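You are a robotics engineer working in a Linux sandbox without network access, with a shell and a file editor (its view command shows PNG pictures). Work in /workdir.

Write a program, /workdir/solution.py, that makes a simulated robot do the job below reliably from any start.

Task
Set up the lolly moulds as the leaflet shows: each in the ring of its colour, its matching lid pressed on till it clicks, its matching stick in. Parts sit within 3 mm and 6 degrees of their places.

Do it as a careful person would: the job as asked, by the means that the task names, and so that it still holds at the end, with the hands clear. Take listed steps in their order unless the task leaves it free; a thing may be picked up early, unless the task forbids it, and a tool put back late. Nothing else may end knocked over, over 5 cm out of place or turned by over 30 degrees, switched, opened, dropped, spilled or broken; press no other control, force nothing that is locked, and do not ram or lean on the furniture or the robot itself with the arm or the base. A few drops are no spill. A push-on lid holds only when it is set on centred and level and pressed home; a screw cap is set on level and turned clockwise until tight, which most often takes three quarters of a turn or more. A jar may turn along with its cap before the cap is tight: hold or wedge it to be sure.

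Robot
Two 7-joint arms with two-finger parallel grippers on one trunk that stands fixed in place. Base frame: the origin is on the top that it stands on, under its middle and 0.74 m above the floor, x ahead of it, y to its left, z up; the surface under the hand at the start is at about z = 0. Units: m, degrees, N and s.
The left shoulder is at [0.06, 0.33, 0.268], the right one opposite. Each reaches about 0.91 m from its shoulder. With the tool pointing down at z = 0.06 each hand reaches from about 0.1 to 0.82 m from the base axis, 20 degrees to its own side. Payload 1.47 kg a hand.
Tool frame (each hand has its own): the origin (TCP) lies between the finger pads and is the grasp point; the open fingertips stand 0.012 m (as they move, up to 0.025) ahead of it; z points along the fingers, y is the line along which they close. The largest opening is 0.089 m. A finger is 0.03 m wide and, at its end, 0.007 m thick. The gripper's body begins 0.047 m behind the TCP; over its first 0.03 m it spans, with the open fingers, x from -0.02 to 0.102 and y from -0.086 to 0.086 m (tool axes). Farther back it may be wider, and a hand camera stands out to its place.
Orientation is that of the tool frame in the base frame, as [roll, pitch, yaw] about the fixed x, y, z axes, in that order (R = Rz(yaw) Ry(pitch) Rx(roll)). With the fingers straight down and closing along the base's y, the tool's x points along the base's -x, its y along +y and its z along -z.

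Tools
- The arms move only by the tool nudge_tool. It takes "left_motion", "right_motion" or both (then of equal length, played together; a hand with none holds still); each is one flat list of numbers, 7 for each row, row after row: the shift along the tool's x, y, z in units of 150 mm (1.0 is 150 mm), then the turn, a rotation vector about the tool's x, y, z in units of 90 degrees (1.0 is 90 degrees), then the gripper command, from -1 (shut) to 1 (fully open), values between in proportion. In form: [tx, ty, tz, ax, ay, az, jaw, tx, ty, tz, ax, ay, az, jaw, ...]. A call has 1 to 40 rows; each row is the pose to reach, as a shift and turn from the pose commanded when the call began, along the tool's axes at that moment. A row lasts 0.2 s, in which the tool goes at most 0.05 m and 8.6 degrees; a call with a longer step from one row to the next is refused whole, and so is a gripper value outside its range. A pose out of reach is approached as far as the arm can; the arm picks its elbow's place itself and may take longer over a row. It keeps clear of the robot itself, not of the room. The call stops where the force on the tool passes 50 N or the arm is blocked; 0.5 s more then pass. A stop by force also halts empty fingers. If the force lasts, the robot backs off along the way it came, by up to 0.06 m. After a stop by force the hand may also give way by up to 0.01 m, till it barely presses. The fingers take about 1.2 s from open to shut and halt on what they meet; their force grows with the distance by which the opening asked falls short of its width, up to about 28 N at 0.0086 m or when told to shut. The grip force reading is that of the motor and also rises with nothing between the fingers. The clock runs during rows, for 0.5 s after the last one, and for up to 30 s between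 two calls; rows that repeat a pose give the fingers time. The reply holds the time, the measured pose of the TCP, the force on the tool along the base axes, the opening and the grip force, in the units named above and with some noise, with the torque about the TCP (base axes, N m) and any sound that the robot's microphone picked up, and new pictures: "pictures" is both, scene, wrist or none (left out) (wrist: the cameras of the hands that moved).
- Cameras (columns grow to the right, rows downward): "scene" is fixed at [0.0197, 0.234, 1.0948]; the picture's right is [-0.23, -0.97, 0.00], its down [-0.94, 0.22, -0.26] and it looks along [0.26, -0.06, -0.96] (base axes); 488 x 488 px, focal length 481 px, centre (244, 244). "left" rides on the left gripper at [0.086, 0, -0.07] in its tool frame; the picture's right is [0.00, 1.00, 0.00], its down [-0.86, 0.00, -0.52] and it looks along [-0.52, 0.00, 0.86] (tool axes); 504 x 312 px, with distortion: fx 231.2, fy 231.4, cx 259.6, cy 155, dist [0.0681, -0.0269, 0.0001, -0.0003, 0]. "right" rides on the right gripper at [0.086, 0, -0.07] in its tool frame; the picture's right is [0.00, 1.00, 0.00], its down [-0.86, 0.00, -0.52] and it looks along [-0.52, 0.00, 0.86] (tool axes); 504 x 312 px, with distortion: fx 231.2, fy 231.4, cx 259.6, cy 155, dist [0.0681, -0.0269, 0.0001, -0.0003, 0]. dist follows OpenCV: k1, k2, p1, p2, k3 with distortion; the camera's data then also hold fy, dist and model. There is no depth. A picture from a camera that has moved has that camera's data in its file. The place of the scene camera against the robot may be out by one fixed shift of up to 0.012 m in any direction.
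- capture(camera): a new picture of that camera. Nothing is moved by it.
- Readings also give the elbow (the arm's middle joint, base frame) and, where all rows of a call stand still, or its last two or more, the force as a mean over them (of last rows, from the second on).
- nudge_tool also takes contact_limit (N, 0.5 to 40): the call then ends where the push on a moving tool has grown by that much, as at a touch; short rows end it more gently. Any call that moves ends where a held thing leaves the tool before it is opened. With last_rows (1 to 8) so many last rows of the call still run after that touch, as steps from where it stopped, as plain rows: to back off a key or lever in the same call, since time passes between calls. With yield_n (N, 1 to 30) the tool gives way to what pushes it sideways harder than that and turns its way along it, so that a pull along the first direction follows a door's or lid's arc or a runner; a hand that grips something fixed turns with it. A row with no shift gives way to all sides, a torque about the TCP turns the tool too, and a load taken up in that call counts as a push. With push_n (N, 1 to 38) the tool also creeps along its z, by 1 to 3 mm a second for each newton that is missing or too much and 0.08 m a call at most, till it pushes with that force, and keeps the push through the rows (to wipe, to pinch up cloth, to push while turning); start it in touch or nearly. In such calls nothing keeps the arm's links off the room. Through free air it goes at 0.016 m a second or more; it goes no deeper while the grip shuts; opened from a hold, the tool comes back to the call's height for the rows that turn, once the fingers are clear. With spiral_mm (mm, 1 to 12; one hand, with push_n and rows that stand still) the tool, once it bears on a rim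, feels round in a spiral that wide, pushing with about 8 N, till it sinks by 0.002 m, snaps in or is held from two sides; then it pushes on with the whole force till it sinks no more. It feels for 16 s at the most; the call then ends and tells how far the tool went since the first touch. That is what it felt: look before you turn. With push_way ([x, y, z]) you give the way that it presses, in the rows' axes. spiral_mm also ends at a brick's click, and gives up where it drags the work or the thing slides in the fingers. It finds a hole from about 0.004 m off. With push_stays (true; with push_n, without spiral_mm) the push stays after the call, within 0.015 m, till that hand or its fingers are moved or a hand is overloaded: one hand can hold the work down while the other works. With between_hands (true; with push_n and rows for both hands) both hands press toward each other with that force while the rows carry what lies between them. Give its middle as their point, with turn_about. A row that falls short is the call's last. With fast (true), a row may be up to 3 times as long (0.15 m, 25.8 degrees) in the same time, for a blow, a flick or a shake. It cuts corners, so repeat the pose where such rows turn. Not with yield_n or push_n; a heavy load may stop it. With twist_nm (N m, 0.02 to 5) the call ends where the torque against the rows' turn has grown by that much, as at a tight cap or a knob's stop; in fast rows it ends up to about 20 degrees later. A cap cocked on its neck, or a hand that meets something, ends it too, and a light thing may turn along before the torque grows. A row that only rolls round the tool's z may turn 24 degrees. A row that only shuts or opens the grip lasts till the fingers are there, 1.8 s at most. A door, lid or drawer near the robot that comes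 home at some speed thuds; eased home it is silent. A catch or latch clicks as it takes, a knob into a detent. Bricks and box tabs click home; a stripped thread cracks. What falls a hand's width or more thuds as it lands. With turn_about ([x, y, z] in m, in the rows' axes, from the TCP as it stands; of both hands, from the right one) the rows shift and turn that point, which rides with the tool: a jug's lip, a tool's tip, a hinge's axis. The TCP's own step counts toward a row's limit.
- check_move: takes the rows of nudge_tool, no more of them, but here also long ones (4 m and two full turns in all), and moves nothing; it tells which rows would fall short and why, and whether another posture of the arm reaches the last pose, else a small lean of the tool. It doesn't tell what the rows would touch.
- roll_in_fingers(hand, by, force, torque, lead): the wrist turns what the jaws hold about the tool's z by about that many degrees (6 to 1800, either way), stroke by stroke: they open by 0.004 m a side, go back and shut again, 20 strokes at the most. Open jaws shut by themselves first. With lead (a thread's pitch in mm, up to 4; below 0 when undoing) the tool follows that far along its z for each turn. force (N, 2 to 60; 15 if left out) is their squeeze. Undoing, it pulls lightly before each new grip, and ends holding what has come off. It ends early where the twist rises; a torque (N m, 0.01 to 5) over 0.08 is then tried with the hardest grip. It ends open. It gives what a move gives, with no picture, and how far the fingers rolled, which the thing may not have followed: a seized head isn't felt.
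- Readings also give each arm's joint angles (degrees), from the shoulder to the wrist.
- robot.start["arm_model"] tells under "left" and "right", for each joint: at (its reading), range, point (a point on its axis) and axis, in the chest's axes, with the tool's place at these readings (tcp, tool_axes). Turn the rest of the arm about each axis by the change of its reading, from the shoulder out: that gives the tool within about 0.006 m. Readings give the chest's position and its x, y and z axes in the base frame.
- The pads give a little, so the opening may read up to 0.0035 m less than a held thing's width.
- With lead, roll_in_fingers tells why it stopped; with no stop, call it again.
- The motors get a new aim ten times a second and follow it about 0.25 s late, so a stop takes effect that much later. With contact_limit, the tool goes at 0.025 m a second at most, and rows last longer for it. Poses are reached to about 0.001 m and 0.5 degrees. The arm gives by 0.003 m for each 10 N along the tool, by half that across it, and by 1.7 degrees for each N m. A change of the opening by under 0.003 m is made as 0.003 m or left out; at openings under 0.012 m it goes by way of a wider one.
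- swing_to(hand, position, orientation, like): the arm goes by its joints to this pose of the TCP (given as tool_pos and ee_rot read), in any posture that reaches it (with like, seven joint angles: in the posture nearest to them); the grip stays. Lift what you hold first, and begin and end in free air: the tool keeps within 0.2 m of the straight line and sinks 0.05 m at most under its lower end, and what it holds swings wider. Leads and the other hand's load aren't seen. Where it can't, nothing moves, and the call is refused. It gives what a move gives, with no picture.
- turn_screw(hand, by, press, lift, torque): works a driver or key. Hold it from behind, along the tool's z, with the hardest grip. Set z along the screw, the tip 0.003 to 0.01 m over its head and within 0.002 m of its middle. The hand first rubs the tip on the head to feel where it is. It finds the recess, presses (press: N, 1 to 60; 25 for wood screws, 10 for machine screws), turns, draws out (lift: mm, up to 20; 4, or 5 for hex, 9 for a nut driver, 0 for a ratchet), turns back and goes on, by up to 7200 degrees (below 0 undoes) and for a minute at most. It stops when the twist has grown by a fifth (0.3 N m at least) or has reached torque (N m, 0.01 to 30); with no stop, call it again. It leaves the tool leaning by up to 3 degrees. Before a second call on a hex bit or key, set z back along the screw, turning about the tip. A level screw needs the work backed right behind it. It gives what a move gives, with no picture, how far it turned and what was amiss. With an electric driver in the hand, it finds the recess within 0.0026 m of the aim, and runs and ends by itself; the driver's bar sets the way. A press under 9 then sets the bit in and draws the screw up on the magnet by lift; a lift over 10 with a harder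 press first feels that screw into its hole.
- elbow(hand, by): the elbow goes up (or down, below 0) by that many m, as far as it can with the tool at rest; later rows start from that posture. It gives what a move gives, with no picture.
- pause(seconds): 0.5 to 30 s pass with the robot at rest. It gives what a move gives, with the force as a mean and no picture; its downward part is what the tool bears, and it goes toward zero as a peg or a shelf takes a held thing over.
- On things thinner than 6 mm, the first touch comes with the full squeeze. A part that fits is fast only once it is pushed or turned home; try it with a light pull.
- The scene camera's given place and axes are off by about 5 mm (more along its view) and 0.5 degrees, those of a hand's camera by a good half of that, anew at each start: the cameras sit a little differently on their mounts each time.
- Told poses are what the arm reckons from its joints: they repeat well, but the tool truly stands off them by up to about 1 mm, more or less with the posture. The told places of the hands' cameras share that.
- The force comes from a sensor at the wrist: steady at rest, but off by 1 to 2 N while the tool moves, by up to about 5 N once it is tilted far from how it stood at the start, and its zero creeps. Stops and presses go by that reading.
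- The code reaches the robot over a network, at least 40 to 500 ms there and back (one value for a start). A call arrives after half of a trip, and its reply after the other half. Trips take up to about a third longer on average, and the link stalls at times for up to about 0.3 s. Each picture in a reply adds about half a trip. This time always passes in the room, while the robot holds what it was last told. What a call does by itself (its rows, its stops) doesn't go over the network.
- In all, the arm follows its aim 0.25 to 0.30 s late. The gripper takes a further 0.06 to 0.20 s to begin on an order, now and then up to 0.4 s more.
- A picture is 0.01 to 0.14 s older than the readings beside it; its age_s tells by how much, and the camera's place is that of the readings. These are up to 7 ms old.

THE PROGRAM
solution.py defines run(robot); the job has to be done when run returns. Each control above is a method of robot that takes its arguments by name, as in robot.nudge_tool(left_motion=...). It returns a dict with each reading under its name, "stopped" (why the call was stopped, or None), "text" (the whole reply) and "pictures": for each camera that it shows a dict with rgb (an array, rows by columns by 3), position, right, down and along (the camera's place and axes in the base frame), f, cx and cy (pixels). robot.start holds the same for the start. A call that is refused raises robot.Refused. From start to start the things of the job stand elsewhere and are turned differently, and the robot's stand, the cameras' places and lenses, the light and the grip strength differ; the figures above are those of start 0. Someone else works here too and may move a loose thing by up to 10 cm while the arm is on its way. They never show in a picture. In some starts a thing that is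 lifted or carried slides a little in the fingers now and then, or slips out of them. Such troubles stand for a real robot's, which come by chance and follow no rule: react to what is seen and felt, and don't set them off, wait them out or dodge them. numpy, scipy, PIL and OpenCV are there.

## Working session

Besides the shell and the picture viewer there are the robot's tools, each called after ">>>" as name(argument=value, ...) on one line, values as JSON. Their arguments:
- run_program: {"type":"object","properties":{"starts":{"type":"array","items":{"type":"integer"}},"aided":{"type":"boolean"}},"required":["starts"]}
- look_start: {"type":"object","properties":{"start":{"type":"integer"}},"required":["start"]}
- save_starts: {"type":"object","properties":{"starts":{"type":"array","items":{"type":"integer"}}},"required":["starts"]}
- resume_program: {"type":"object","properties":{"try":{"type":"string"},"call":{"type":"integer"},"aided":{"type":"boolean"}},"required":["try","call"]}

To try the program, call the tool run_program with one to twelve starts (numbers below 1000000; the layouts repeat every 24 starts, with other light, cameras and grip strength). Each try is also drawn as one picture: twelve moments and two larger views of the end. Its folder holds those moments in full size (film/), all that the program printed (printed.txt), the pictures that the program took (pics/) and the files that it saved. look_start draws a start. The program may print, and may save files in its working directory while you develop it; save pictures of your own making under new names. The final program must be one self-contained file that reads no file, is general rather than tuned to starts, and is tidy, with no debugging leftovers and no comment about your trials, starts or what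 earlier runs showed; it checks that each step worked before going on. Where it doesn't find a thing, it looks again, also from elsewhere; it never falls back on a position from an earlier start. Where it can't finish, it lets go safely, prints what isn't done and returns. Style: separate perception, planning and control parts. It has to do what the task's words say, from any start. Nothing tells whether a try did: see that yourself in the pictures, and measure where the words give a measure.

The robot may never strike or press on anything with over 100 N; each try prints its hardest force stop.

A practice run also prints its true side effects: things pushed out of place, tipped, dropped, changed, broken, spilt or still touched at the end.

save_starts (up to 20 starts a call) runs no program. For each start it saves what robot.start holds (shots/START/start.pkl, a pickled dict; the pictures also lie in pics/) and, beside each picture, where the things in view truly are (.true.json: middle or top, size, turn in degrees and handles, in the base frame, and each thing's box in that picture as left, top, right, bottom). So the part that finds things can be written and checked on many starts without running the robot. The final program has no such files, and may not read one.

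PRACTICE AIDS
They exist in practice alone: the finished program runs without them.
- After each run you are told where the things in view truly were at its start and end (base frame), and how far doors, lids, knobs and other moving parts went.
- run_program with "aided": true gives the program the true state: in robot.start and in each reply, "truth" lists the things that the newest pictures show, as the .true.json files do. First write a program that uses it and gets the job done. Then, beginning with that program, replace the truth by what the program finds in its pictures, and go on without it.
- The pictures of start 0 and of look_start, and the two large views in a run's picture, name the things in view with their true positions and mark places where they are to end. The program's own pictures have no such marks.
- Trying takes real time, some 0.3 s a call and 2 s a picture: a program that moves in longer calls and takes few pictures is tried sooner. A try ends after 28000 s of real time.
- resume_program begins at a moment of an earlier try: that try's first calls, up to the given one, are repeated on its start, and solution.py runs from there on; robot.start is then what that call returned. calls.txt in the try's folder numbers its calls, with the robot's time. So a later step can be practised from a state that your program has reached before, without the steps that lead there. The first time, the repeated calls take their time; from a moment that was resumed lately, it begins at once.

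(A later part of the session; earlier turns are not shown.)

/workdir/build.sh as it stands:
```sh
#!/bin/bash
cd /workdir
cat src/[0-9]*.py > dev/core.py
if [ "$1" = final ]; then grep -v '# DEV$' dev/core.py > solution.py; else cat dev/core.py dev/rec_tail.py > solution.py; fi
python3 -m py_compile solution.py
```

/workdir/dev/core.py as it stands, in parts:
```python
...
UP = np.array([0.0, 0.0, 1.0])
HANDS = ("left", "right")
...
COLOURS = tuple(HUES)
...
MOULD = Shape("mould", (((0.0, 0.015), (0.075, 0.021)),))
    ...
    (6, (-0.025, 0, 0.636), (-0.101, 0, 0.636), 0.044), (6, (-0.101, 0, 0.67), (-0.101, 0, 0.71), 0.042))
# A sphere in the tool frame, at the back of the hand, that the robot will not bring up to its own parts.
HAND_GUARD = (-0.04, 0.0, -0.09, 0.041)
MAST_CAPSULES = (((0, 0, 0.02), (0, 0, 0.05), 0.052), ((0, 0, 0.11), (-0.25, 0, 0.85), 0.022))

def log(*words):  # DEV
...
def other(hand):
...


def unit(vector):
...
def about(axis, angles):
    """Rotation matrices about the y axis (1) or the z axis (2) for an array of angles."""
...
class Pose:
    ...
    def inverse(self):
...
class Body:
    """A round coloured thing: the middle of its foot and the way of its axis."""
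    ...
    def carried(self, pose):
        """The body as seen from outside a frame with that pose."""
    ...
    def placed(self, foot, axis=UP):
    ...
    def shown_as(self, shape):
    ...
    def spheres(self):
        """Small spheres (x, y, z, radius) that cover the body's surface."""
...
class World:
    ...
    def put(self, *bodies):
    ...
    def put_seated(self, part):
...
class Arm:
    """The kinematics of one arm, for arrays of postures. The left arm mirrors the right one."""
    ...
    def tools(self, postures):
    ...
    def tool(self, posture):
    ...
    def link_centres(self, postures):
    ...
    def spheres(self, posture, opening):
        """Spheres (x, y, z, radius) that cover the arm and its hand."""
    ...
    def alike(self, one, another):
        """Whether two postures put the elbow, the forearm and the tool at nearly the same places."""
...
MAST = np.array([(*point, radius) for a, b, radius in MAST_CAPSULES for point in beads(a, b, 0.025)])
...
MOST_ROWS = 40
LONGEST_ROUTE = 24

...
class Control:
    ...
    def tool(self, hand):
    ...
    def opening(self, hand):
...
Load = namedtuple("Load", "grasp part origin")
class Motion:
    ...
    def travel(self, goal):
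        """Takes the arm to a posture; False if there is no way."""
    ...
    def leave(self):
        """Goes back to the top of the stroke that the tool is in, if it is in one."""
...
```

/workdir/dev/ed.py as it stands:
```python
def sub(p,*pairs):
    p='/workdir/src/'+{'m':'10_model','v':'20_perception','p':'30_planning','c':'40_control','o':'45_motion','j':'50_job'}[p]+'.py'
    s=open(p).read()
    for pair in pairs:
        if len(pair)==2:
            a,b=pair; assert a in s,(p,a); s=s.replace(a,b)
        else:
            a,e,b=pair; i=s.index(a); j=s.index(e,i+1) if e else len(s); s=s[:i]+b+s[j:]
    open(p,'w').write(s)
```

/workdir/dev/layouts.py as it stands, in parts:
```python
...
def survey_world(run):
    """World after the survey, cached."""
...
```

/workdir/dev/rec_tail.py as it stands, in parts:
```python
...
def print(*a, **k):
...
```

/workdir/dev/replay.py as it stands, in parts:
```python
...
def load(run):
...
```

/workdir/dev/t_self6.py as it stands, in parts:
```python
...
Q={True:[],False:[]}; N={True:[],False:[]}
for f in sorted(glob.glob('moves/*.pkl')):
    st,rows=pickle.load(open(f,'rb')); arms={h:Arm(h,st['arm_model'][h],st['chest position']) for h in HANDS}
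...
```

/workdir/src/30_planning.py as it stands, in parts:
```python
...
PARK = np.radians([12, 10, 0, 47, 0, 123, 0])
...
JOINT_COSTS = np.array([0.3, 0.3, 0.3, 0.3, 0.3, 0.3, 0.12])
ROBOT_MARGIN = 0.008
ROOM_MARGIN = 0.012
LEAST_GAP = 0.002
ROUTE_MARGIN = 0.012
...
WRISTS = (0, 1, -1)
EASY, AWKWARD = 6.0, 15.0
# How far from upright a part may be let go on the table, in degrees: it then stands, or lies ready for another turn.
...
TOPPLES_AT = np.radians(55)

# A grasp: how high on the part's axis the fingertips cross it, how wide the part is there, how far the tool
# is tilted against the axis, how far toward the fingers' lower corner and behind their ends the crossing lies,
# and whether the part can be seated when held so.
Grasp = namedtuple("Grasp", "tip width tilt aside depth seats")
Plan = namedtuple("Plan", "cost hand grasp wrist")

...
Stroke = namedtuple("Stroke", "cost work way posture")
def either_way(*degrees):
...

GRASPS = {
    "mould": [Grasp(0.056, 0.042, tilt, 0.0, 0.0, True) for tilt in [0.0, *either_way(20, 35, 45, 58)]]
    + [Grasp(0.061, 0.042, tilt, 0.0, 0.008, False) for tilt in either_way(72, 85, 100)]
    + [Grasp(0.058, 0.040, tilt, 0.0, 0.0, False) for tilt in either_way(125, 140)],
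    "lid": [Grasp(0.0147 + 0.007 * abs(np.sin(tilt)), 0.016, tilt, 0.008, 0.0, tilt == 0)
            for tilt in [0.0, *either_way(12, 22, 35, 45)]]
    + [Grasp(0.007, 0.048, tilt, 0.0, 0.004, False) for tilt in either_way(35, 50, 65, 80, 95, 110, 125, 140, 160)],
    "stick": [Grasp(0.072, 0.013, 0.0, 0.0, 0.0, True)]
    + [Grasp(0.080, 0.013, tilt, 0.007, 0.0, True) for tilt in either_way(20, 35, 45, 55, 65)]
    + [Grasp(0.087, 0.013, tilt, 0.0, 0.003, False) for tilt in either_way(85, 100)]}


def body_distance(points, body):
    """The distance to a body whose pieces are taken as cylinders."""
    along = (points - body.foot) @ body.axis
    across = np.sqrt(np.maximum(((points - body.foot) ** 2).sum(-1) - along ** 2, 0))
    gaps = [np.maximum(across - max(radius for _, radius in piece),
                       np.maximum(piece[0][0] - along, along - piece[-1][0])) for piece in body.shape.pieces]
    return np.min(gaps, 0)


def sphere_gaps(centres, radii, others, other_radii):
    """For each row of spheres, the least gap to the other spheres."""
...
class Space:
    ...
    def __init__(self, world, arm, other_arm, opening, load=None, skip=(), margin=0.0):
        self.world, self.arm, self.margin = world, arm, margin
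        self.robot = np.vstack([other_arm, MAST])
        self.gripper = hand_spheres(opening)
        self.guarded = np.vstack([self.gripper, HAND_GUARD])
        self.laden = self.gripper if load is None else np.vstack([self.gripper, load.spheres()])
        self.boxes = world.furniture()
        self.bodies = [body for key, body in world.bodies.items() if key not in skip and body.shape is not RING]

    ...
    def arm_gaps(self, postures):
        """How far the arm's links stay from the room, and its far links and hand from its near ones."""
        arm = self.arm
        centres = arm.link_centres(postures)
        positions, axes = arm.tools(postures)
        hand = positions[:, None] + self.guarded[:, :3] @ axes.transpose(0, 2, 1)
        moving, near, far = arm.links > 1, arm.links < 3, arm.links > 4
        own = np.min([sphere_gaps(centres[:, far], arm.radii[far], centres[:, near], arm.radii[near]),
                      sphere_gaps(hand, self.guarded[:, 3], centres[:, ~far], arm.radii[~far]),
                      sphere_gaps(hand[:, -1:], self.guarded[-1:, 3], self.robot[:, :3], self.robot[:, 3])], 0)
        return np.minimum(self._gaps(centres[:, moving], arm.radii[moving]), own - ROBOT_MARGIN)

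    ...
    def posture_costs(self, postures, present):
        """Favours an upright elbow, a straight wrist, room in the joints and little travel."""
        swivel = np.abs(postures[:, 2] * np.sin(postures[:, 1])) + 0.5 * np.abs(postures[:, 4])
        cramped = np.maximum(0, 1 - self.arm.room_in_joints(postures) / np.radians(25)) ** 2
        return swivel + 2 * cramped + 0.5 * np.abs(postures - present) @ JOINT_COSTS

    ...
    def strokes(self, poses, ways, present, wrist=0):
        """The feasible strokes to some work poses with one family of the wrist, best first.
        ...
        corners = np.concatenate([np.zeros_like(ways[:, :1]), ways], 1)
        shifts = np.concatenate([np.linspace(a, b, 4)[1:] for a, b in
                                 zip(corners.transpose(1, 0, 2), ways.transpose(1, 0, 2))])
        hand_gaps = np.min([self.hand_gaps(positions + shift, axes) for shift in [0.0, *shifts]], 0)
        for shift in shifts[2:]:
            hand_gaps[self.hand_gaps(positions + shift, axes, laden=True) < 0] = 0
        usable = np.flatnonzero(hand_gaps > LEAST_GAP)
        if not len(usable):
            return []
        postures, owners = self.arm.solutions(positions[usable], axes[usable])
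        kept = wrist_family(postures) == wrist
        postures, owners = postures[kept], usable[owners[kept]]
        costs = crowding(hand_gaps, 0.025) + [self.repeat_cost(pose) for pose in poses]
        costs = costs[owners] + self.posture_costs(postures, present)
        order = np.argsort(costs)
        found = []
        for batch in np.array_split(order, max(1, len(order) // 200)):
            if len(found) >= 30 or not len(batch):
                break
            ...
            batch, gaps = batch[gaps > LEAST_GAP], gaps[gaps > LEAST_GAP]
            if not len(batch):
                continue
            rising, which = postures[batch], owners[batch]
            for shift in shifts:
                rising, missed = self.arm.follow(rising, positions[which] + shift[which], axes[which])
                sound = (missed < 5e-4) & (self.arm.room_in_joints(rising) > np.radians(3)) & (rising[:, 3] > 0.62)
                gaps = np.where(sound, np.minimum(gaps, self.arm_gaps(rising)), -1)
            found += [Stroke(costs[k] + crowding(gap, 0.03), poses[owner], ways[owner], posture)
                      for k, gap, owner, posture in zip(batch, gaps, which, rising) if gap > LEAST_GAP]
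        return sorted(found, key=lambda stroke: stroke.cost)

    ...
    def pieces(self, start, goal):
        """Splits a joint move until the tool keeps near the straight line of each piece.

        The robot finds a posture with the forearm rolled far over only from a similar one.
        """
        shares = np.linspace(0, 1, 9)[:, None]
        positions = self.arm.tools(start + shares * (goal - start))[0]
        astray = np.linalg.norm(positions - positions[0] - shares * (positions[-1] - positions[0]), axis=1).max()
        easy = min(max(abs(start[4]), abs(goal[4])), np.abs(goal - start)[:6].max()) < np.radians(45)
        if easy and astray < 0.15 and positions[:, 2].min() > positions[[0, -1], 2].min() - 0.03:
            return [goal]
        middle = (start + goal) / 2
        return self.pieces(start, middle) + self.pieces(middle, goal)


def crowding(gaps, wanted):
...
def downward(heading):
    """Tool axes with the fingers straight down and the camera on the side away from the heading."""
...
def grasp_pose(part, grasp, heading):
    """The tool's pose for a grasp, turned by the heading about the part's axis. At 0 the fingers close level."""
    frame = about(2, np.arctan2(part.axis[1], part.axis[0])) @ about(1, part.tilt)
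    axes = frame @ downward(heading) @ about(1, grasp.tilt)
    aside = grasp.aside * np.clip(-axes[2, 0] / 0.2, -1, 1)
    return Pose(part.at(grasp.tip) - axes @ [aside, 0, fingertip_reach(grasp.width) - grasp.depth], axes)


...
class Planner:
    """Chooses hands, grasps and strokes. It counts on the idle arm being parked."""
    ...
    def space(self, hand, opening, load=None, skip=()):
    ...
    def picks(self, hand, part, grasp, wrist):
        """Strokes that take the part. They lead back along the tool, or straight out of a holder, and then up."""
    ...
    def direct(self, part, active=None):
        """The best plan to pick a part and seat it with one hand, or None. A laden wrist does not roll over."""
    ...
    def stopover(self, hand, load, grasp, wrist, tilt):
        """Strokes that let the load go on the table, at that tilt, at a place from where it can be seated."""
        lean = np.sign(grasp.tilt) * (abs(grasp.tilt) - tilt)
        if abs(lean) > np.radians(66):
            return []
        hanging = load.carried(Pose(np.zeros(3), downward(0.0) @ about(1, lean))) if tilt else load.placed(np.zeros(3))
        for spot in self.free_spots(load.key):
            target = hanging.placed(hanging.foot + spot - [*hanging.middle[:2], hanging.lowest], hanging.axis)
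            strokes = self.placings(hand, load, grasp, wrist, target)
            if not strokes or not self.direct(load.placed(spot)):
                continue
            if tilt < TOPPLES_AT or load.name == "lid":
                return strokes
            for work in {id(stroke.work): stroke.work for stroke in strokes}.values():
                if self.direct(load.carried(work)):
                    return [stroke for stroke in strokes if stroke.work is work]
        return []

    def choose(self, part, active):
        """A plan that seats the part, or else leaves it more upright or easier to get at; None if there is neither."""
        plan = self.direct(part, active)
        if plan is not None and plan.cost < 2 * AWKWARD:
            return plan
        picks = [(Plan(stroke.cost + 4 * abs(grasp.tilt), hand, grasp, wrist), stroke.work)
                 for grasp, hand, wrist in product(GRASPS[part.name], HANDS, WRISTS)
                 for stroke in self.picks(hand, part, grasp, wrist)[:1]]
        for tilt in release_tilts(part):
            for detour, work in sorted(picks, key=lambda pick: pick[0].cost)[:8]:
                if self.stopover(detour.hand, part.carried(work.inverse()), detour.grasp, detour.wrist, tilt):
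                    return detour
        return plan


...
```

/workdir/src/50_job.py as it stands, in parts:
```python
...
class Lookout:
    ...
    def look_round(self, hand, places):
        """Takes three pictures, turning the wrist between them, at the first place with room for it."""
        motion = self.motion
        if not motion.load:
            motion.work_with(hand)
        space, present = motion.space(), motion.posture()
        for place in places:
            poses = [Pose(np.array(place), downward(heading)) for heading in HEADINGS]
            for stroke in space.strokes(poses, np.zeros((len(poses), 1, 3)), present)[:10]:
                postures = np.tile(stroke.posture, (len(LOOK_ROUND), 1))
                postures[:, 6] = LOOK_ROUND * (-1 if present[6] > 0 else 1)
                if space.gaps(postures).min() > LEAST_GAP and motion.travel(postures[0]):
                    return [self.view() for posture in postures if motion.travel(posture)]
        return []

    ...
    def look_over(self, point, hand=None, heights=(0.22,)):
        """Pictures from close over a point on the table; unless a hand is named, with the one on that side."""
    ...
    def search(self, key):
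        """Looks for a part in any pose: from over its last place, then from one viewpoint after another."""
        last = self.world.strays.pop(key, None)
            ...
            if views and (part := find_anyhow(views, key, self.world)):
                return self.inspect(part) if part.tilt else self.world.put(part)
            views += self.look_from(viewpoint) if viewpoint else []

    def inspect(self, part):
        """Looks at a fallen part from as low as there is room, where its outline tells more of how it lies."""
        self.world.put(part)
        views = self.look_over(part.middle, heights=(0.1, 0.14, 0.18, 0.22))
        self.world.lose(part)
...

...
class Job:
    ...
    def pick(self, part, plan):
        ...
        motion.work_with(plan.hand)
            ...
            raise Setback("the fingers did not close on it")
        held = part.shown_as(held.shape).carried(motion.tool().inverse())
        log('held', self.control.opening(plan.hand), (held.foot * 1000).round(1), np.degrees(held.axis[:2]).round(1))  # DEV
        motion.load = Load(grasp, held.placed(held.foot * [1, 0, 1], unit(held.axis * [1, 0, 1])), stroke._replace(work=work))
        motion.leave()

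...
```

```bash
cd /workdir/dev; cat > t_self7.py <<'EOF'
from replay import *
from scipy.optimize import differential_evolution
Q,N,arm=pickle.load(open('selfdata.pkl','rb'))
S={}
for k in Q:
    C=arm.link_centres(Q[k])[:,arm.links<3]; P,A=arm.tools(Q[k])
    C=np.concatenate([C,np.tile(arm.shoulder-np.outer(np.arange(.01,.2,.01),UP),(len(P),1,1))],1)
    L=np.einsum('nsi,nij->nsj',C-P[:,None],A); keep=np.linalg.norm(L-[0,0,-.09],axis=2).min(1)<(0.19 if k else 0.15)
    if not k: print('unexplained',[(n,np.degrees(q).round().tolist()) for n,q,kk in zip(N[k],Q[k],keep) if not kk])
    S[k]=L[keep]; N[k]=[n for n,kk in zip(N[k],keep) if kk]
R=np.append(arm.radii[arm.links<3],np.full(19,.048)); base=R<.0485
def gaps(p,L):
    L=L.copy(); L[...,1]=np.abs(L[...,1])
    return np.min([(np.linalg.norm(L-s[:3],axis=2)-R-base*p[-1]-s[3]).min(1) for s in p[:-1].reshape(-1,4)],0)-.010
def loss(p): return np.clip(.0005-gaps(p,S[True]),0,.005).sum()+np.clip(.0005+gaps(p,S[False]),0,.005).sum()
for n in (2,3):
    r=differential_evolution(loss,[(-.06,.06),(0,.07),(-.15,-.04),(.02,.07)]*n+[(0,.012)],seed=0,maxiter=150,popsize=10,tol=1e-4,polish=False)
    print(r.fun,(r.x*1000).round(),np.sort(gaps(r.x,S[True]))[:5].round(4),np.sort(gaps(r.x,S[False]))[-5:].round(4))
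EOF
time python3 t_self7.py; grep -E "would meet" ../runs/017_start{3,5}/calls.log | cut -c1-260 | head -5
```

```text
unexplained [(('017_5', 119, 's', 'l', 18), [39.0, -109.0, -63.0, 176.0, -64.0, 110.0, -120.0]), (('017_5', 120, 's', 'l', 18), [41.0, -111.0, -64.0, 176.0, -65.0, 112.0, -120.0]), (('017_5', 121, 's', 'l', 18), [37.0, -104.0, -62.0, 177.0, -63.0, 106.0, -120.0]), (('017_5', 122, 's', 'l', 18), [38.0, -107.0, -63.0, 177.0, -63.0, 108.0, -120.0])]
0.0324417740476377 [   5.   35. -105.   41.  -46.   15.  -85.   21.    3.] [-0.0039 -0.0026 -0.0016 -0.0016 -0.0009] [0.0007 0.0015 0.0018 0.0018 0.0021]
0.03243281968050167 [ -35.    1.  -91.   40.    5.   33. -104.   43.   43.    7.  -57.   34.
    4.] [-0.0047 -0.0026 -0.0015 -0.0014 -0.0005] [0.0007 0.0012 0.0016 0.0018 0.0021]
../runs/017_start3/calls.log:209 335.8 cpu0.0 nudge left {'left_motion': 6} [0.1584, -0.2103, 0.1401] 0.0168 [-0.5, -0.3, -0.7]  {'left hand out of reach, approached as far as the arm can': 'row 5 (row 5: the arm would meet the other arm; short by 0.022 m and 
../runs/017_start3/calls.log:  NOTE call 209 335.8  {'left hand out of reach, approached as far as the arm can': 'row 5 (row 5: the arm would meet the other arm; short by 0.022 m and 0.0 degrees)'}
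real	0m29.620s
user	0m29.481s
sys	0m0.084s
```

```bash
cd /workdir; grep -E "PRINT|special|fallen|LIKE|stroke|SLID|gone" runs/017_start5/calls.log | cut -c1-230 | tr -s ' ' | sed -n 5,50p
```

```text
30 59.1 cpu0.1 swing right {} [0.2092, 0.1674, 0.2203] 0.0887 [0.1, 0.5, -0.1] LIKE-OFF [ 75. 10. -2. 106. 0. 64. -120.] [69.2, 9.9, 4.4, 106.1, -0.8, 64.2, -119.2]
 stroke right 0.25 [ 61. 40. -1. 61. 1. 79. 120.]
 stroke right 0.44 [ 74. 3. -1. 114. 0. 63. 148.]
 stroke right 0.72 [ 73. 43. 0. 56. -0. 81. 148.]
59 102.7 cpu0.2 swing right {} [0.2425, 0.2007, 0.2668] 0.0415 [0.3, 0.1, 0.1] LIKE-OFF [68. 17. 3. 89. 0. 74. 78.] [64.8, 16.9, 6.8, 89.2, -0.7, 74.0, 79.4]
60 104.0 cpu0.0 swing right {} [0.1339, 0.1506, 0.2263] 0.0415 [0.2, 0.5, -0.2] LIKE-OFF [ 73. 4. 8. 113. -0. 63. 66.] [68.2, 3.3, 13.4, 113.4, -0.8, 63.3, 66.6]
 stroke right 1.77 [ 73. 4. 8. 113. -0. 63. 66.]
 special ('mould', 'red') [ 0.367 0.321 -0. ] left 1 0 True
 PRINT swing failed left [ 16. 10. -5. 46. 1. 123. -1.] [-11. 11. 22. 61. 38. 76. 0.] [ 16. 10. -5. 46. 1. 123. -1.]
 PRINT swing failed left [ 16. 10. -5. 46. 1. 123. -1.] [-12. 10. 22. 65. 43. 77. -20.] [ 16. 10. -5. 46. 1. 123. -1.]
70 120.1 cpu0.0 swing left {} [0.5921, 0.1061, 0.5778] 0.0887 [1.2, 0.7, -0.8] LIKE-OFF [-5. 13. 17. 58. 32. 86. 4.] [-126.1, -34.1, 85.8, 54.5, 87.1, 111.1, -7.8]
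 PRINT swing failed left [ 16. 10. -5. 46. 1. 123. -1.] [-5. 13. 17. 58. 32. 86. 4.] [-126. -34. 86. 54. 87. 111. -8.]
72 123.4 cpu0.0 swing left {} [0.7134, 0.3944, 0.666] 0.0887 [0.2, 2.9, -1.8] LIKE-OFF [-107. -9. 94. 87. 125. 23. -38.] [-105.7, -11.2, 90.4, 88.1, 125.5, 25.7, -35.8]
73 125.4 cpu0.0 swing left {} [0.6976, 0.4414, 0.5314] 0.0887 [0.0, 2.5, -1.4] LIKE-OFF [-102. -4. 94. 96. 134. 3. -44.] [-99.1, -5.4, 91.0, 96.6, 131.7, 3.6, -40.0]
75 129.2 cpu0.0 swing left {} [0.3674, 0.3211, 0.2255] 0.0887 [-0.1, 0.6, 0.0] LIKE-OFF [-88. 16. 102. 120. 162. -65. -67.] [-85.8, 20.4, 103.0, 120.6, 157.9, -65.9, -62.4]
 stroke left 3.3 [-88. 16. 102. 120. 162. -65. -67.]
85 143.2 cpu0.0 swing left {} [0.2916, 0.2665, 0.2042] 0.0409 [-1.0, 0.4, 0.3] LIKE-OFF [-16. -2. 54. 131. 159. -68. -46.] [-23.5, -2.1, 61.9, 131.3, 159.1, -67.7, -46.1]
 stroke left 3.06 [ 98. -42. -25. 150. 163. -70. -20.]
 special ('mould', 'orange') [ 0.175 0.418 -0. ] left 1 0 True
 stroke left 2.29 [ 8. -41. -24. 150. 163. -70. -20.]
 PRINT orange mould: stopped (left hand): the held thing left the tool; the commanded pose is now the measured one
 fallen ('mould', 'orange') [174.2 362.8 18.3] [-0.94 -0.34 0.09] 85
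 PRINT swing failed left [ 23. -66. -35. 159. -32. 84. -114.] [ 39. -109. -63. 176. -64. 110. -120.] [ 23. -66. -35. 159. -32. 84. -114.]
 PRINT swing failed left [ 23. -66. -35. 159. -32. 84. -114.] [ 41. -111. -64. 176. -65. 112. -120.] [ 23. -66. -35. 159. -32. 84. -114.]
 PRINT swing failed left [ 23. -66. -35. 159. -32. 84. -114.] [ 37. -104. -62. 177. -63. 106. -120.] [ 23. -66. -35. 159. -32. 84. -114.]
 PRINT swing failed left [ 23. -66. -35. 159. -32. 84. -114.] [ 38. -107. -63. 177. -63. 108. -120.] [ 23. -66. -35. 159. -32. 84. -114.]
 PRINT swing failed left [ 23. -66. -35. 159. -32. 84. -114.] [ 39. -109. -63. 176. -64. 110. -120.] [ 23. -66. -35. 159. -32. 84. -114.]
 PRINT swing failed left [ 23. -66. -35. 159. -32. 84. -114.] [ 41. -111. -64. 176. -65. 112. -120.] [ 23. -66. -35. 159. -32. 84. -114.]
 PRINT swing failed left [ 23. -66. -35. 159. -32. 84. -114.] [ 37. -104. -62. 177. -63. 106. -120.] [ 23. -66. -35. 159. -32. 84. -114.]
 PRINT swing failed left [ 23. -66. -35. 159. -32. 84. -114.] [ 38. -107. -63. 177. -63. 108. -120.] [ 23. -66. -35. 159. -32. 84. -114.]
 PRINT swing failed left [ 23. -66. -35. 159. -32. 84. -114.] [ 39. -109. -63. 176. -64. 110. -120.] [ 23. -66. -35. 159. -32. 84. -114.]
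 PRINT swing failed left [ 23. -66. -35. 159. -32. 84. -114.] [ 38. -107. -63. 177. -63. 108. -120.] [ 23. -66. -35. 159. -32. 84. -114.]
 fallen ('mould', 'orange') [174.4 362.9 18.1] [-0.94 -0.33 0.08] 85
 special ('mould', 'orange') [0.21 0.375 0.015] left 0 -125 False
 stroke left 1.45 [-24. -22. 5. 148. 2. 94. -1.]
 stroke left 3.39 [ 56. 37. -0. 78. -40. 77. -66.]
151 241.5 cpu0.1 swing right {} [0.5204, -0.0894, 0.2201] 0.0563 [0.2, 0.3, -0.2] LIKE-OFF [ 32. 10. -4. 106. 1. 64. -120.] [28.3, 10.0, -0.7, 106.0, 0.0, 64.2, -119.5]
155 248.1 cpu0.0 swing right {} [0.52, -0.0897, 0.2202] 0.0563 [0.2, 0.5, 0.2] LIKE-OFF [ 32. 10. -4. 106. 1. 64. 120.] [35.0, 9.7, -7.9, 106.5, 1.4, 63.7, 119.6]
 fallen ('mould', 'orange') [518.2 -91.8 18. ] [0.7 0.7 0.08] 85
 fallen ('mould', 'orange') [517.9 -92.1 18.6] [0.71 0.7 0.06] 86
 special ('mould', 'orange') [ 0.491 -0.118 0.016] right 0 72 False
 stroke right 1.2 [ 29. 32. 2. 80. -5. 83. -13.]
 stroke right 1.02 [29. 27. -3. 86. 4. 79. 9.]
177 289.5 cpu0.1 swing right {} [0.5196, -0.0893, 0.2204] 0.0568 [0.0, 0.3, 0.0] LIKE-OFF [ 25. 10. 3. 106. -1. 64. 120.] [30.1, 9.7, -2.7, 106.4, 0.6, 64.0, 119.2]
179 292.8 cpu0.0 swing right {} [0.5199, -0.0895, 0.2202] 0.0568 [0.3, 0.2, -0.2] LIKE-OFF [ 25. 10. 3. 106. -1. 64. -0.] [21.5, 9.9, 6.5, 106.2, -1.4, 64.1, 0.4]
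 fallen ('mould', 'orange') [520.2 -89.5 18.4] [0.96 0.27 0.07] 86
```

```bash
cd /workdir; grep -E "PRINT|special|fallen|stroke|SLID|gone" runs/017_start5/calls.log | cut -c1-130 | tr -s ' ' | sed -n 37,70p; sed -n '/^64 /,/^71 /p' runs/017_start5/calls.log | cut -c1-160; cd dev; python3 - <<'EOF'
from replay import *
for f,n in (('017_start5',68),('017_start3',209)):
    st,rows=pickle.load(open(f'moves/{f}.pkl','rb')); arms={h:Arm(h,st['arm_model'][h],st['chest position']) for h in HANDS}
    r=[r for r in rows if r['n']==n][0]; print(np.degrees(r['a']).round(),np.degrees(r['o']).round(),r['b'] is not None and np.degrees(r['b']).round())
    for q in (r['a'],r['like'] if r['b'] is None else r['b']):
        A=arms[r['h']].spheres(q,r['w']); B=arms[other(r['h'])].spheres(r['o'],0.089)
        D=np.linalg.norm(A[:,None,:3]-B[:,:3],axis=2)-A[:,3:]-B[:,3]; i,j=np.unravel_index(D.argmin(),D.shape)
        print(D.min().round(3),i,j,len(arms['left'].links),A[i].round(3),B[j].round(3))
EOF
```

```text
 stroke right 2.17 [ 16. 58. 4. 36. 12. 113. 1.]
 stroke right 1.89 [ 47. 46. 10. 65. 39. 104. -127.]
 special ('mould', 'purple') [ 0.093 0.498 -0. ] left 1 0 True
 stroke left 3.11 [-22. -40. -33. 146. 158. -70. -11.]
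 PRINT purple mould: stopped (left hand): the held thing left the tool; the commanded pose is now the measured one
 fallen ('mould', 'purple') [ 26.9 619.3 20.4] [-0.72 0.69 0.02] 89
 fallen ('mould', 'purple') [ 28. 619.3 18.2] [-0.7 0.71 0.07] 86
 special ('mould', 'purple') [0.054 0.593 0.015] left 0 -35 True
 stroke left 2.02 [-143. 27. 32. 100. 7. 103. -154.]
 stroke left 1.41 [ 38. -1. 13. 119. -5. 96. -8.]
 stroke left 0.53 [-34. -20. -5. 137. -2. 62. -23.]
 stroke left 1.75 [ 35. -42. -1. 152. -1. 69. -116.]
 stroke left 0.99 [ 33. -14. 0. 139. 0. 55. -12.]
 stroke left 0.68 [ 31. -42. -3. 159. -2. 62. -76.]
 stroke left 1.66 [ 34. 11. -0. 111. 0. 58. -56.]
 PRINT purple lid: stopped (left hand): the held thing left the tool; the commanded pose is now the measured one
 special ('lid', 'purple') [0.47 0.057 0. ] left 0 -22 False
 stroke left 1.3 [ 43. 29. -6. 83. -5. 89. -21.]
 stroke left 0.65 [ 44. 35. -7. 74. -4. 92. -22.]
 stroke right 0.67 [ 34. 19. 1. 100. -0. 61. -100.]
 stroke right 0.49 [ 56. 1. 8. 123. -0. 56. -10.]
 stroke right 0.75 [ 48. -16. 1. 141. 0. 55. -56.]
 stroke right 0.43 [ 72. 6. -3. 118. 0. 57. -96.]
 special ('lid', 'red') [ 0.134 -0.056 0. ] left 1 0 True
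 stroke left 3.55 [ 40. 23. 51. 104. 160. -62. -67.]
 stroke left 2.77 [105. -34. -29. 151. 161. -61. -15.]
 stroke left 1.81 [ 77. 15. 1. 105. -0. 60. -12.]
 stroke left 3.12 [ 95. -70. -18. 169. -17. 80. 77.]
 stroke left 1.26 [64. 30. 1. 83. -0. 67. 80.]
 stroke left 2.33 [ 45. -53. 2. 165. 2. 68. 120.]
 stroke left 2.12 [ 34. -6. 7. 121. 1. 65. 115.]
 stroke left 1.63 [ 39. -54. 6. 156. 6. 78. 116.]
 stroke left 2.15 [ 38. -1. 6. 116. 0. 65. 119.]
 stroke left 1.15 [ 55. -44. 4. 151. 3. 72. 132.]
64 110.4 cpu0.0 nudge right {'right_motion': 1} [0.134, 0.1509, 0.0866] 0.0563 [0.3, 0.4, 0.1]   
65 112.0 cpu0.0 nudge right {'right_motion': 5} [0.1332, 0.1496, 0.2259] 0.0563 [0.4, 0.1, -0.3]   
      glide err [-0.6 -1.1  0.1] [ 0.1 -0.2  0.1]
66 None cpu0.0 captu right {'camera': 'right'} None None None   
      placed ('mould', 'green') [-0.6  0.3  0. ] 1.0 27
      == ('mould', 'red') [367. 321.  -0.] Plan(cost=np.float64(7.401962247519323), hand='left', grasp=Grasp(tip=0.056, width=0.042, tilt=0.0, aside=0.0, depth=
      special ('mould', 'red') [ 0.367  0.321 -0.   ] left 1 0 True
67 116.1 cpu1.1 swing right {} [0.4748, -0.2406, 0.5516] 0.0563 [0.0, -0.3, 0.3]   
68 REFUSED swing_to it found no way there; nothing moved
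  PRINT swing failed left [ 16.  10.  -5.  46.   1. 123.  -1.] [-11.  11.  22.  61.  38.  76.   0.] [ 16.  10.  -5.  46.   1. 123.  -1.]
69 REFUSED swing_to it found no way there; nothing moved
  PRINT swing failed left [ 16.  10.  -5.  46.   1. 123.  -1.] [-12.  10.  22.  65.  43.  77. -20.] [ 16.  10.  -5.  46.   1. 123.  -1.]
70 120.1 cpu0.0 swing left {} [0.5921, 0.1061, 0.5778] 0.0887 [1.2, 0.7, -0.8]    LIKE-OFF [-5. 13. 17. 58. 32. 86.  4.] [-126.1, -34.1, 85.8, 54.5, 87.1, 111.1
  PRINT swing failed left [ 16.  10.  -5.  46.   1. 123.  -1.] [-5. 13. 17. 58. 32. 86.  4.] [-126.  -34.   86.   54.   87.  111.   -8.]
71 121.8 cpu0.0 swing left {} [0.6725, 0.2009, 0.7424] 0.0887 [1.4, 2.4, -1.9]   
[ 16.  10.  -5.  46.   1. 123.  -1.] [ 14.  10.  -3.  47.   1. 123.  -0.] False
0.316 53 70 41 [0.466 0.171 0.602 0.012] [ 0.467 -0.17   0.602  0.012]
0.256 41 70 41 [0.591 0.071 0.635 0.004] [ 0.467 -0.17   0.602  0.012]
[  79.   30.    1.  110.   -0.   40. -130.] [ 13.  10.  -1.  47.   0. 123.  -0.] [ 21.  51.  77. 102. -52.  73. -98.]
0.025 38 10 41 [ 0.159 -0.209  0.286  0.044] [ 0.048 -0.249  0.304  0.05 ]
0.01 38 12 41 [ 0.158 -0.212  0.387  0.044] [ 0.06  -0.246  0.376  0.05 ]
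```

```bash
cd /workdir/dev; cat > t_wild.py <<'EOF'
from replay import *
import glob,os
OK=[];BAD=[]
for f in sorted(glob.glob('moves/*.pkl')):
    st,rows=pickle.load(open(f,'rb')); arms={h:Arm(h,st['arm_model'][h],st['chest position']) for h in HANDS}; seen=[]
    for r in rows:
        if r['name']!='swing_to': continue
        arm=arms[r['h']]; t=arm.tool(r['like'])
        wild=r['ok'] and not arm.alike(r['b'],r['like'])
        if r['ok'] and not wild: OK.append((r['a'],r['like'],f[6:-4],r['n'])); continue
        near=min(np.linalg.norm((t.position-a.shoulder)[:2]) for a in arms.values())<.14
        if not wild and (r['laden'] or near): continue
        if any(np.abs(r['like']-s).max()<0.2 for s in seen): continue
        seen.append(r['like']); BAD.append((f,r,t))
I=lambda q:str(np.degrees(q).round().astype(int).tolist()).replace(',','')
L=np.array([o[1] for o in OK]); print(len(OK))
for f,r,t in BAD:
    d=np.abs(L-r['like'])[:,1:6].max(1); k=d.argmin()
    print(f[6:-4].replace('start',''),r['n'],r['h'][0],'L' if r['laden'] else '',I(r['a']),I(r['like']),I(r['b']) if r['ok'] else 'REF',(t.position*1000).astype(int).tolist(),'nearest ok',I(L[k]),'from',I(OK[k][0]))
EOF
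python3 t_wild.py
```

```text
2831
013_12 42 l  [12 10 0 48 0 123 0] [70 -16 -11 99 82 26 -54] [167 -40 -59 65 139 -34 -154] [328, -154, 710] nearest ok [55 -17 -9 100 83 26 -60] from [62 -24 -9 114 103 3 -73]
013_13 68 l  [16 11 -6 46 1 124 -1] [71 -17 -13 99 83 26 -63] [171 -47 -49 69 115 -39 -147] [338, -145, 714] nearest ok [55 -17 -9 100 83 26 -60] from [62 -24 -9 114 103 3 -73]
013_13 147 r  [15 10 -4 47 1 123 0] [64 -16 -11 102 84 30 83] [163 -43 -61 70 141 -34 -17] [363, 145, 669] nearest ok [55 -17 -9 100 83 26 -60] from [62 -24 -9 114 103 3 -73]
013_2 55 l  [16 10 -5 46 1 123 -1] [67 -15 -17 97 81 27 -10] [169 -48 -49 64 112 -44 -99] [414, -108, 710] nearest ok [-4 -15 -18 97 79 27 -6] from [-1 -8 -13 84 60 51 -5]
013_3 43 l  [19 10 -9 47 2 123 -1] [54 -16 -14 99 84 26 -59] REF [479, -33, 707] nearest ok [-4 -15 -18 97 79 27 -6] from [-1 -8 -13 84 60 51 -5]
013_3 46 l  [19 10 -9 47 2 123 -1] [57 -17 -16 100 83 26 -71] [139 -29 -80 64 -164 -30 152] [468, -38, 712] nearest ok [-4 -15 -18 97 79 27 -6] from [-1 -8 -13 84 60 51 -5]
013_6 81 l  [15 10 -4 47 1 123 0] [53 -16 -15 98 82 26 -14] [143 -27 -87 60 -161 -33 -153] [488, -29, 709] nearest ok [-4 -15 -18 97 79 27 -6] from [-1 -8 -13 84 60 51 -5]
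013_6 82 l  [143 -27 -87 60 -161 -33 -153] [131 -31 -72 83 -81 -42 -121] [69 2 -49 77 -52 -70 -102] [327, 1, 854] nearest ok [125 -32 -64 86 -81 -40 155] from [139 -29 -80 64 -164 -30 152]
013_8 81 l  [16 10 -5 47 1 123 -1] [66 -16 -15 98 82 27 -8] [168 -49 -48 68 111 -42 -94] [396, -114, 711] nearest ok [-4 -15 -18 97 79 27 -6] from [-1 -8 -13 84 60 51 -5]
016_19 59 l  [17 10 -7 47 1 123 -1] [150 -93 -37 157 -41 111 15] [144 -89 -36 158 -39 107 11] [100, 150, 224] nearest ok [41 -96 -37 157 -41 114 -78] from [54 -32 3 147 2 66 -49]
016_20 78 l L [-5 -40 1 152 0 68 -124] [28 -36 0 149 0 67 -152] [25 -36 0 149 -1 67 -148] [318, 192, 224] nearest ok [-71 -36 0 149 0 67 64] from [-32 -35 -11 147 40 33 62]
016_21 164 l L [32 3 2 121 0 57 -41] [42 -30 4 152 3 58 -31] [37 -14 3 137 1 57 -35] [269, 108, 184] nearest ok [42 -31 5 153 3 58 59] from [8 -20 10 144 4 55 104]
016_21 621 r L [49 -32 2 154 1 59 95] [60 -2 5 127 0 55 50] [54 -20 3 142 0 58 77] [247, 72, 184] nearest ok [75 -4 7 128 1 55 7] from [22 17 4 103 -1 61 -4]
016_4 66 r L [65 7 2 109 0 64 141] [67 -28 1 144 1 64 52] [64 -18 3 134 2 64 78] [184, -28, 225] nearest ok [61 -28 1 144 0 64 136] from [58 20 2 92 -1 69 120]
017_4 90 l L [16 -2 -7 120 0 62 55] [71 -4 -1 122 0 62 24] [62 -3 -2 121 -1 63 30] [217, -88, 225] nearest ok [28 -4 -2 122 0 62 -123] from [50 -32 0 147 0 64 -120]
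017_5 68 l  [16 10 -5 46 1 123 -1] [-11 11 22 61 38 76 0] REF [613, 110, 613] nearest ok [-1 12 21 66 39 77 14] from [-8 13 32 75 60 54 20]
017_5 69 l  [16 10 -5 46 1 123 -1] [-12 10 22 65 43 77 -20] REF [605, 102, 608] nearest ok [-1 12 21 66 39 77 14] from [-8 13 32 75 60 54 20]
017_5 106 l L [9 -42 -25 150 162 -70 -19] [33 -40 -29 148 161 -70 12] [28 -40 -28 148 162 -70 7] [210, 381, 226] nearest ok [117 -40 -29 148 161 -70 -19] from [92 -30 -19 129 131 -33 -15]
017_5 119 l  [23 -66 -35 159 -32 84 -114] [39 -109 -63 176 -64 110 -120] REF [222, 376, 99] nearest ok [104 -102 -45 162 -49 114 -75] from [93 -70 -32 146 -36 99 -66]
017_5 220 l L [-20 -40 -35 146 157 -70 -10] [-29 -26 2 140 159 -69 1] [-25 -28 -7 141 158 -69 0] [180, 495, 260] nearest ok [6 -27 1 140 159 -69 -40] from [23 -40 -35 146 157 -70 -42]
017_5 316 l L [30 11 4 110 -1 58 -55] [42 -36 -1 156 -1 60 -64] [30 -4 6 125 0 58 -58] [274, 145, 184] nearest ok [70 -35 -1 156 0 60 -96] from [18 -21 -4 144 -1 57 -91]
```

```bash
cd /workdir/dev; python3 - <<'EOF'
from ed import sub
sub('m',('# A sphere in the tool frame, at the back','MAST_CAPSULES =','''# Spheres in the tool frame, wider than the hand, that the robot will not bring up to its own parts.
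HAND_GUARD = np.array([(-0.04, 0.0, -0.09, 0.041), (0.005, 0.034, -0.105, 0.047), (0.005, -0.034, -0.105, 0.047)])
'''))
sub('p',
('''ROBOT_MARGIN = 0.008
''','''ROBOT_MARGIN = 0.008
OTHER_ARM_MARGIN = 0.008
'''),
('''        self.robot = np.vstack([other_arm, MAST])
''','''        self.robot = np.vstack([other_arm + [0, 0, 0, OTHER_ARM_MARGIN], MAST])
'''),
('''sphere_gaps(hand[:, -1:], self.guarded[-1:, 3], self.robot''','''sphere_gaps(hand[:, len(self.gripper):], HAND_GUARD[:, 3], self.robot'''),
('''        """Favours an upright elbow, a straight wrist, room in the joints and little travel."""''',
'''        """Favours an upright and bent elbow, a straight wrist, room in the joints and little travel."""'''),
('''        return swivel + 2 * cramped + 0.5 * np.abs(postures - present) @ JOINT_COSTS''',
'''        stretched = crowding(postures[:, 3] - np.radians(25), np.radians(30))
        return swivel + 2 * cramped + stretched + 0.5 * np.abs(postures - present) @ JOINT_COSTS'''),
('''            found += [Stroke(costs[k] + crowding(gap, 0.03), poses[owner], ways[owner], posture)
                      for k, gap, owner, posture in zip(batch, gaps, which, rising) if gap > LEAST_GAP]
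''','''            totals = costs[batch] + crowding(gaps, 0.03) + 4 * crowding(gaps, 0.01)
            found += [Stroke(total, poses[owner], ways[owner], posture)
                      for total, gap, owner, posture in zip(totals, gaps, which, rising) if gap > LEAST_GAP]
'''),
('''        easy = min(max(abs(start[4]), abs(goal[4])), np.abs(goal - start)[:6].max()) < np.radians(45)''',
'''        easy = min(max(abs(start[4]), abs(goal[4])), np.abs(goal - start)[:6].max()) < np.radians(24)'''),
('''        The robot finds a posture with the forearm rolled far over only''','''        The robot finds a posture with the forearm rolled over only'''),
('# A grasp: how high','Plan = named','''# A grasp: how high on the part's axis the fingertips cross it, how wide the part is there, how far the tool
# is tilted against the axis, how far toward the fingers' lower corner and behind their ends the crossing lies,
# whether the part can be seated when held so, and how far the fingers are spun from closing across the axis.
Grasp = namedtuple("Grasp", "tip width tilt aside depth seats spin", defaults=[0.0, 0.0, False, 0.0])
'''),
('GRASPS = {','def body_distance','''GRASPS = {
    "mould": [
        *(Grasp(0.056, 0.042, tilt, seats=True) for tilt in [0.0, *either_way(20, 35, 45, 58)]),
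        *(Grasp(0.061, 0.042, tilt, depth=0.008) for tilt in either_way(72, 85, 100)),
        *(Grasp(0.058, 0.040, tilt) for tilt in either_way(125, 140)),
        *(Grasp(0.0375, 0.075, np.pi / 2, depth=0.008, spin=spin) for spin in either_way(90))],
    "lid": [
        Grasp(0.0147, 0.016, 0.0, aside=0.008, seats=True),
        *(Grasp(0.0147 + 0.007 * abs(np.sin(tilt)), 0.016, tilt, aside=0.008) for tilt in either_way(12, 22, 35, 45)),
        *(Grasp(0.007, 0.048, tilt, depth=0.004) for tilt in either_way(35, 50, 65, 80, 95, 110, 125, 140, 160))],
    "stick": [
        Grasp(0.072, 0.013, 0.0, seats=True),
        *(Grasp(0.080, 0.013, tilt, aside=0.007, seats=True) for tilt in either_way(20, 35, 45, 55, 65)),
        *(Grasp(0.087, 0.013, tilt, depth=0.003) for tilt in either_way(83, 97)),
        *(Grasp(tip, 0.006, tilt, depth=0.002) for tip in (0.048, 0.034) for tilt in either_way(83, 97))]}


'''),
('''    axes = frame @ downward(heading) @ about(1, grasp.tilt)
''','''    axes = frame @ downward(heading) @ about(1, grasp.tilt) @ about(2, grasp.spin)
'''),
('''            if not strokes or not self.direct(load.placed(spot)):''','''        return []

    def choose''','''            upright = strokes and self.direct(load.placed(spot))
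            if upright and (tilt < TOPPLES_AT or load.name == "lid"):
                return strokes
            for work in {id(stroke.work): stroke.work for stroke in strokes if upright}.values():
                lying = self.direct(load.carried(work))
                if lying and lying.cost < upright.cost + EASY:
                    return [stroke for stroke in strokes if stroke.work is work]
'''),
('''        if plan is not None and plan.cost < 2 * AWKWARD:
''','''        if plan is not None and self.picks(plan.hand, part, plan.grasp, plan.wrist)[0].cost < CRAMPED:
'''),
('''EASY, AWKWARD = 6.0, 15.0''','''# Costs: of a plan that needs no bettering, of a pick that a stopover should replace, of a plan that is a last choice.
EASY, CRAMPED, AWKWARD = 6.0, 11.0, 15.0'''),
)
sub('c',('LONGEST_ROUTE = 24','LONGEST_ROUTE = 48'))
sub('j',
('''            for stroke in space.strokes(poses, np.zeros((len(poses), 1, 3)), present)[:10]:''',
'''            for stroke in space.strokes(poses, np.zeros((len(poses), 1, 3)), present)[:12:4]:'''),
('''                if space.gaps(postures).min() > LEAST_GAP and motion.travel(postures[0]):''',
'''                if stroke.cost < 4 and space.gaps(postures).min() > LEAST_GAP and motion.travel(postures[0]):'''),
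('return self.inspect(part) if','return self.inspect(part, views) if'),
('def inspect(self, part):','def inspect(self, part, views):'),
('''        views = self.look_over(part.middle, heights''','''        views = views + self.look_over(part.middle, heights'''),
('''        held = part.shown_as(held.shape).carried(motion.tool().inverse())''','''        motion.leave()''','''        taken = part.carried(motion.tool().inverse())
        taken.foot[1], taken.axis[1] = held.foot[1], held.axis[1]
        log('held', self.control.opening(plan.hand), (taken.foot * 1000).round(1), np.degrees(taken.axis[:2]).round(1))  # DEV
        motion.load = Load(grasp, held.placed(taken.foot, unit(taken.axis)), stroke._replace(work=work))
'''),
)
EOF
cd ..; ./build.sh; cd dev; cat > t_case.py <<'EOF'
from layouts import *
w,st=survey_world('016_start4'); arms={h:Arm(h,st['arm_model'][h],st['chest position']) for h in HANDS}
P=Planner(w,arms,lambda h:PARK)
for c in COLOURS:
    if c!='orange': w.put_seated(w.bodies['mould',c])
for mid,ax in (([.4302,-.1248,.0184],[-.12,-.99,.07]),([.527,.233,.018],[.71,.7,.08])):
    ax=unit(np.array(ax)); b=Body(MOULD,'orange',np.array(mid)-.0375*ax,ax); w.put(b); print(P.choose(b,'left'))
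EOF
python3 t_case.py; (python3 t_choose.py > choose.txt 2>&1 &) ; sleep 500; cat choose.txt
```

```text
Plan(cost=np.float64(8.292096823878728), hand='left', grasp=Grasp(tip=0.0375, width=0.075, tilt=1.5707963267948966, aside=0.0, depth=0.008, seats=False, spin=np.float64(1.5707963267948966)), wrist=0)
Plan(cost=np.float64(7.9953069242968375), hand='left', grasp=Grasp(tip=0.0375, width=0.075, tilt=1.5707963267948966, aside=0.0, depth=0.008, seats=False, spin=np.float64(-1.5707963267948966)), wrist=0)
numpy/_core/fromnumeric.py:3860: RuntimeWarning: Mean of empty slice.
  return _methods._mean(a, axis=axis, dtype=dtype,
numpy/_core/fromnumeric.py:3860: RuntimeWarning: Mean of empty slice.
  return _methods._mean(a, axis=axis, dtype=dtype,
numpy/_core/_methods.py:144: RuntimeWarning: invalid value encountered in scalar divide
  ret = ret.dtype.type(ret / rcount)
numpy/_core/_methods.py:144: RuntimeWarning: invalid value encountered in scalar divide
  ret = ret.dtype.type(ret / rcount)
multiprocessing.pool.RemoteTraceback: 
"""
Traceback (most recent call last):
  File "/workdir/dev/t_choose.py", line 8, in go
    out.append(f'{s} stand {w.stand_middle()[:2].round(2)} wall {w.wall:.2f} missing {w.missing()}')
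                            ~~~~~~~~~~~~~~~~^^^^
IndexError: invalid index to scalar variable.
"""

The above exception was the direct cause of the following exception:

Traceback (most recent call last):
  File "/workdir/dev/t_choose.py", line 20, in <module>
    for o in p.imap(go,d.items()): print(o,flush=True)
             ~~~~~~^^^^^^^^^^^^^^
IndexError: invalid index to scalar variable.
```

```bash
cd /workdir && ls && wc -l src/*.py solution.py && ls runs | tail -30 && ls dev dev/cache
```

```text
__pycache__
build.sh
dev
pics
runs
shots
solution.py
src
src_013
src_016
start0
   422 src/10_model.py
   647 src/20_perception.py
   379 src/30_planning.py
   109 src/40_control.py
   107 src/45_motion.py
   301 src/50_job.py
  2012 solution.py
  3977 total
013_start9
014_start11
014_start2
014_start4
014_start8
015_start2
016_start14
016_start15
016_start16
016_start17
016_start18
016_start19
016_start20
016_start21
016_start22
016_start23
016_start4
016_start8
017_start10
017_start11
017_start12
017_start13
017_start16
017_start21
017_start23
017_start3
017_start4
017_start5
017_start6
017_start9
dev:
a.png
cache
cam.py
caps.py
choose.txt
core.py
ed.py
g.png
gather.py
grid.py
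kin0.py
layouts.pkl
layouts.py
m0.png
m1.png
m2.png
m3.png
meas.py
mont.py
moves
o.png
rec_tail.py
replay.py
s0.png
selfdata.pkl
sum.sh
t_case.py
t_choose.py
t_fallen.py
t_find.py
t_flip.py
t_gone.py
t_held.py
t_held2.py
t_kin.py
t_map.py
t_other.py
t_plan.py
t_self.py
t_self2.py
t_self3.py
t_self4.py
t_self5.py
t_self6.py
t_self7.py
t_slides.py
t_survey.py
t_swings.py
t_walk.py
t_wild.py
t_wood.py
truth.py
x003.npy

dev/cache:
013_start10.pkl
013_start12.pkl
013_start13.pkl
013_start2.pkl
013_start3.pkl
013_start4.pkl
013_start6.pkl
013_start8.pkl
013_start9.pkl
014_start11.pkl
016_start14.pkl
016_start15.pkl
016_start16.pkl
016_start17.pkl
016_start18.pkl
016_start19.pkl
016_start20.pkl
016_start21.pkl
016_start22.pkl
016_start23.pkl
016_start4.pkl
```

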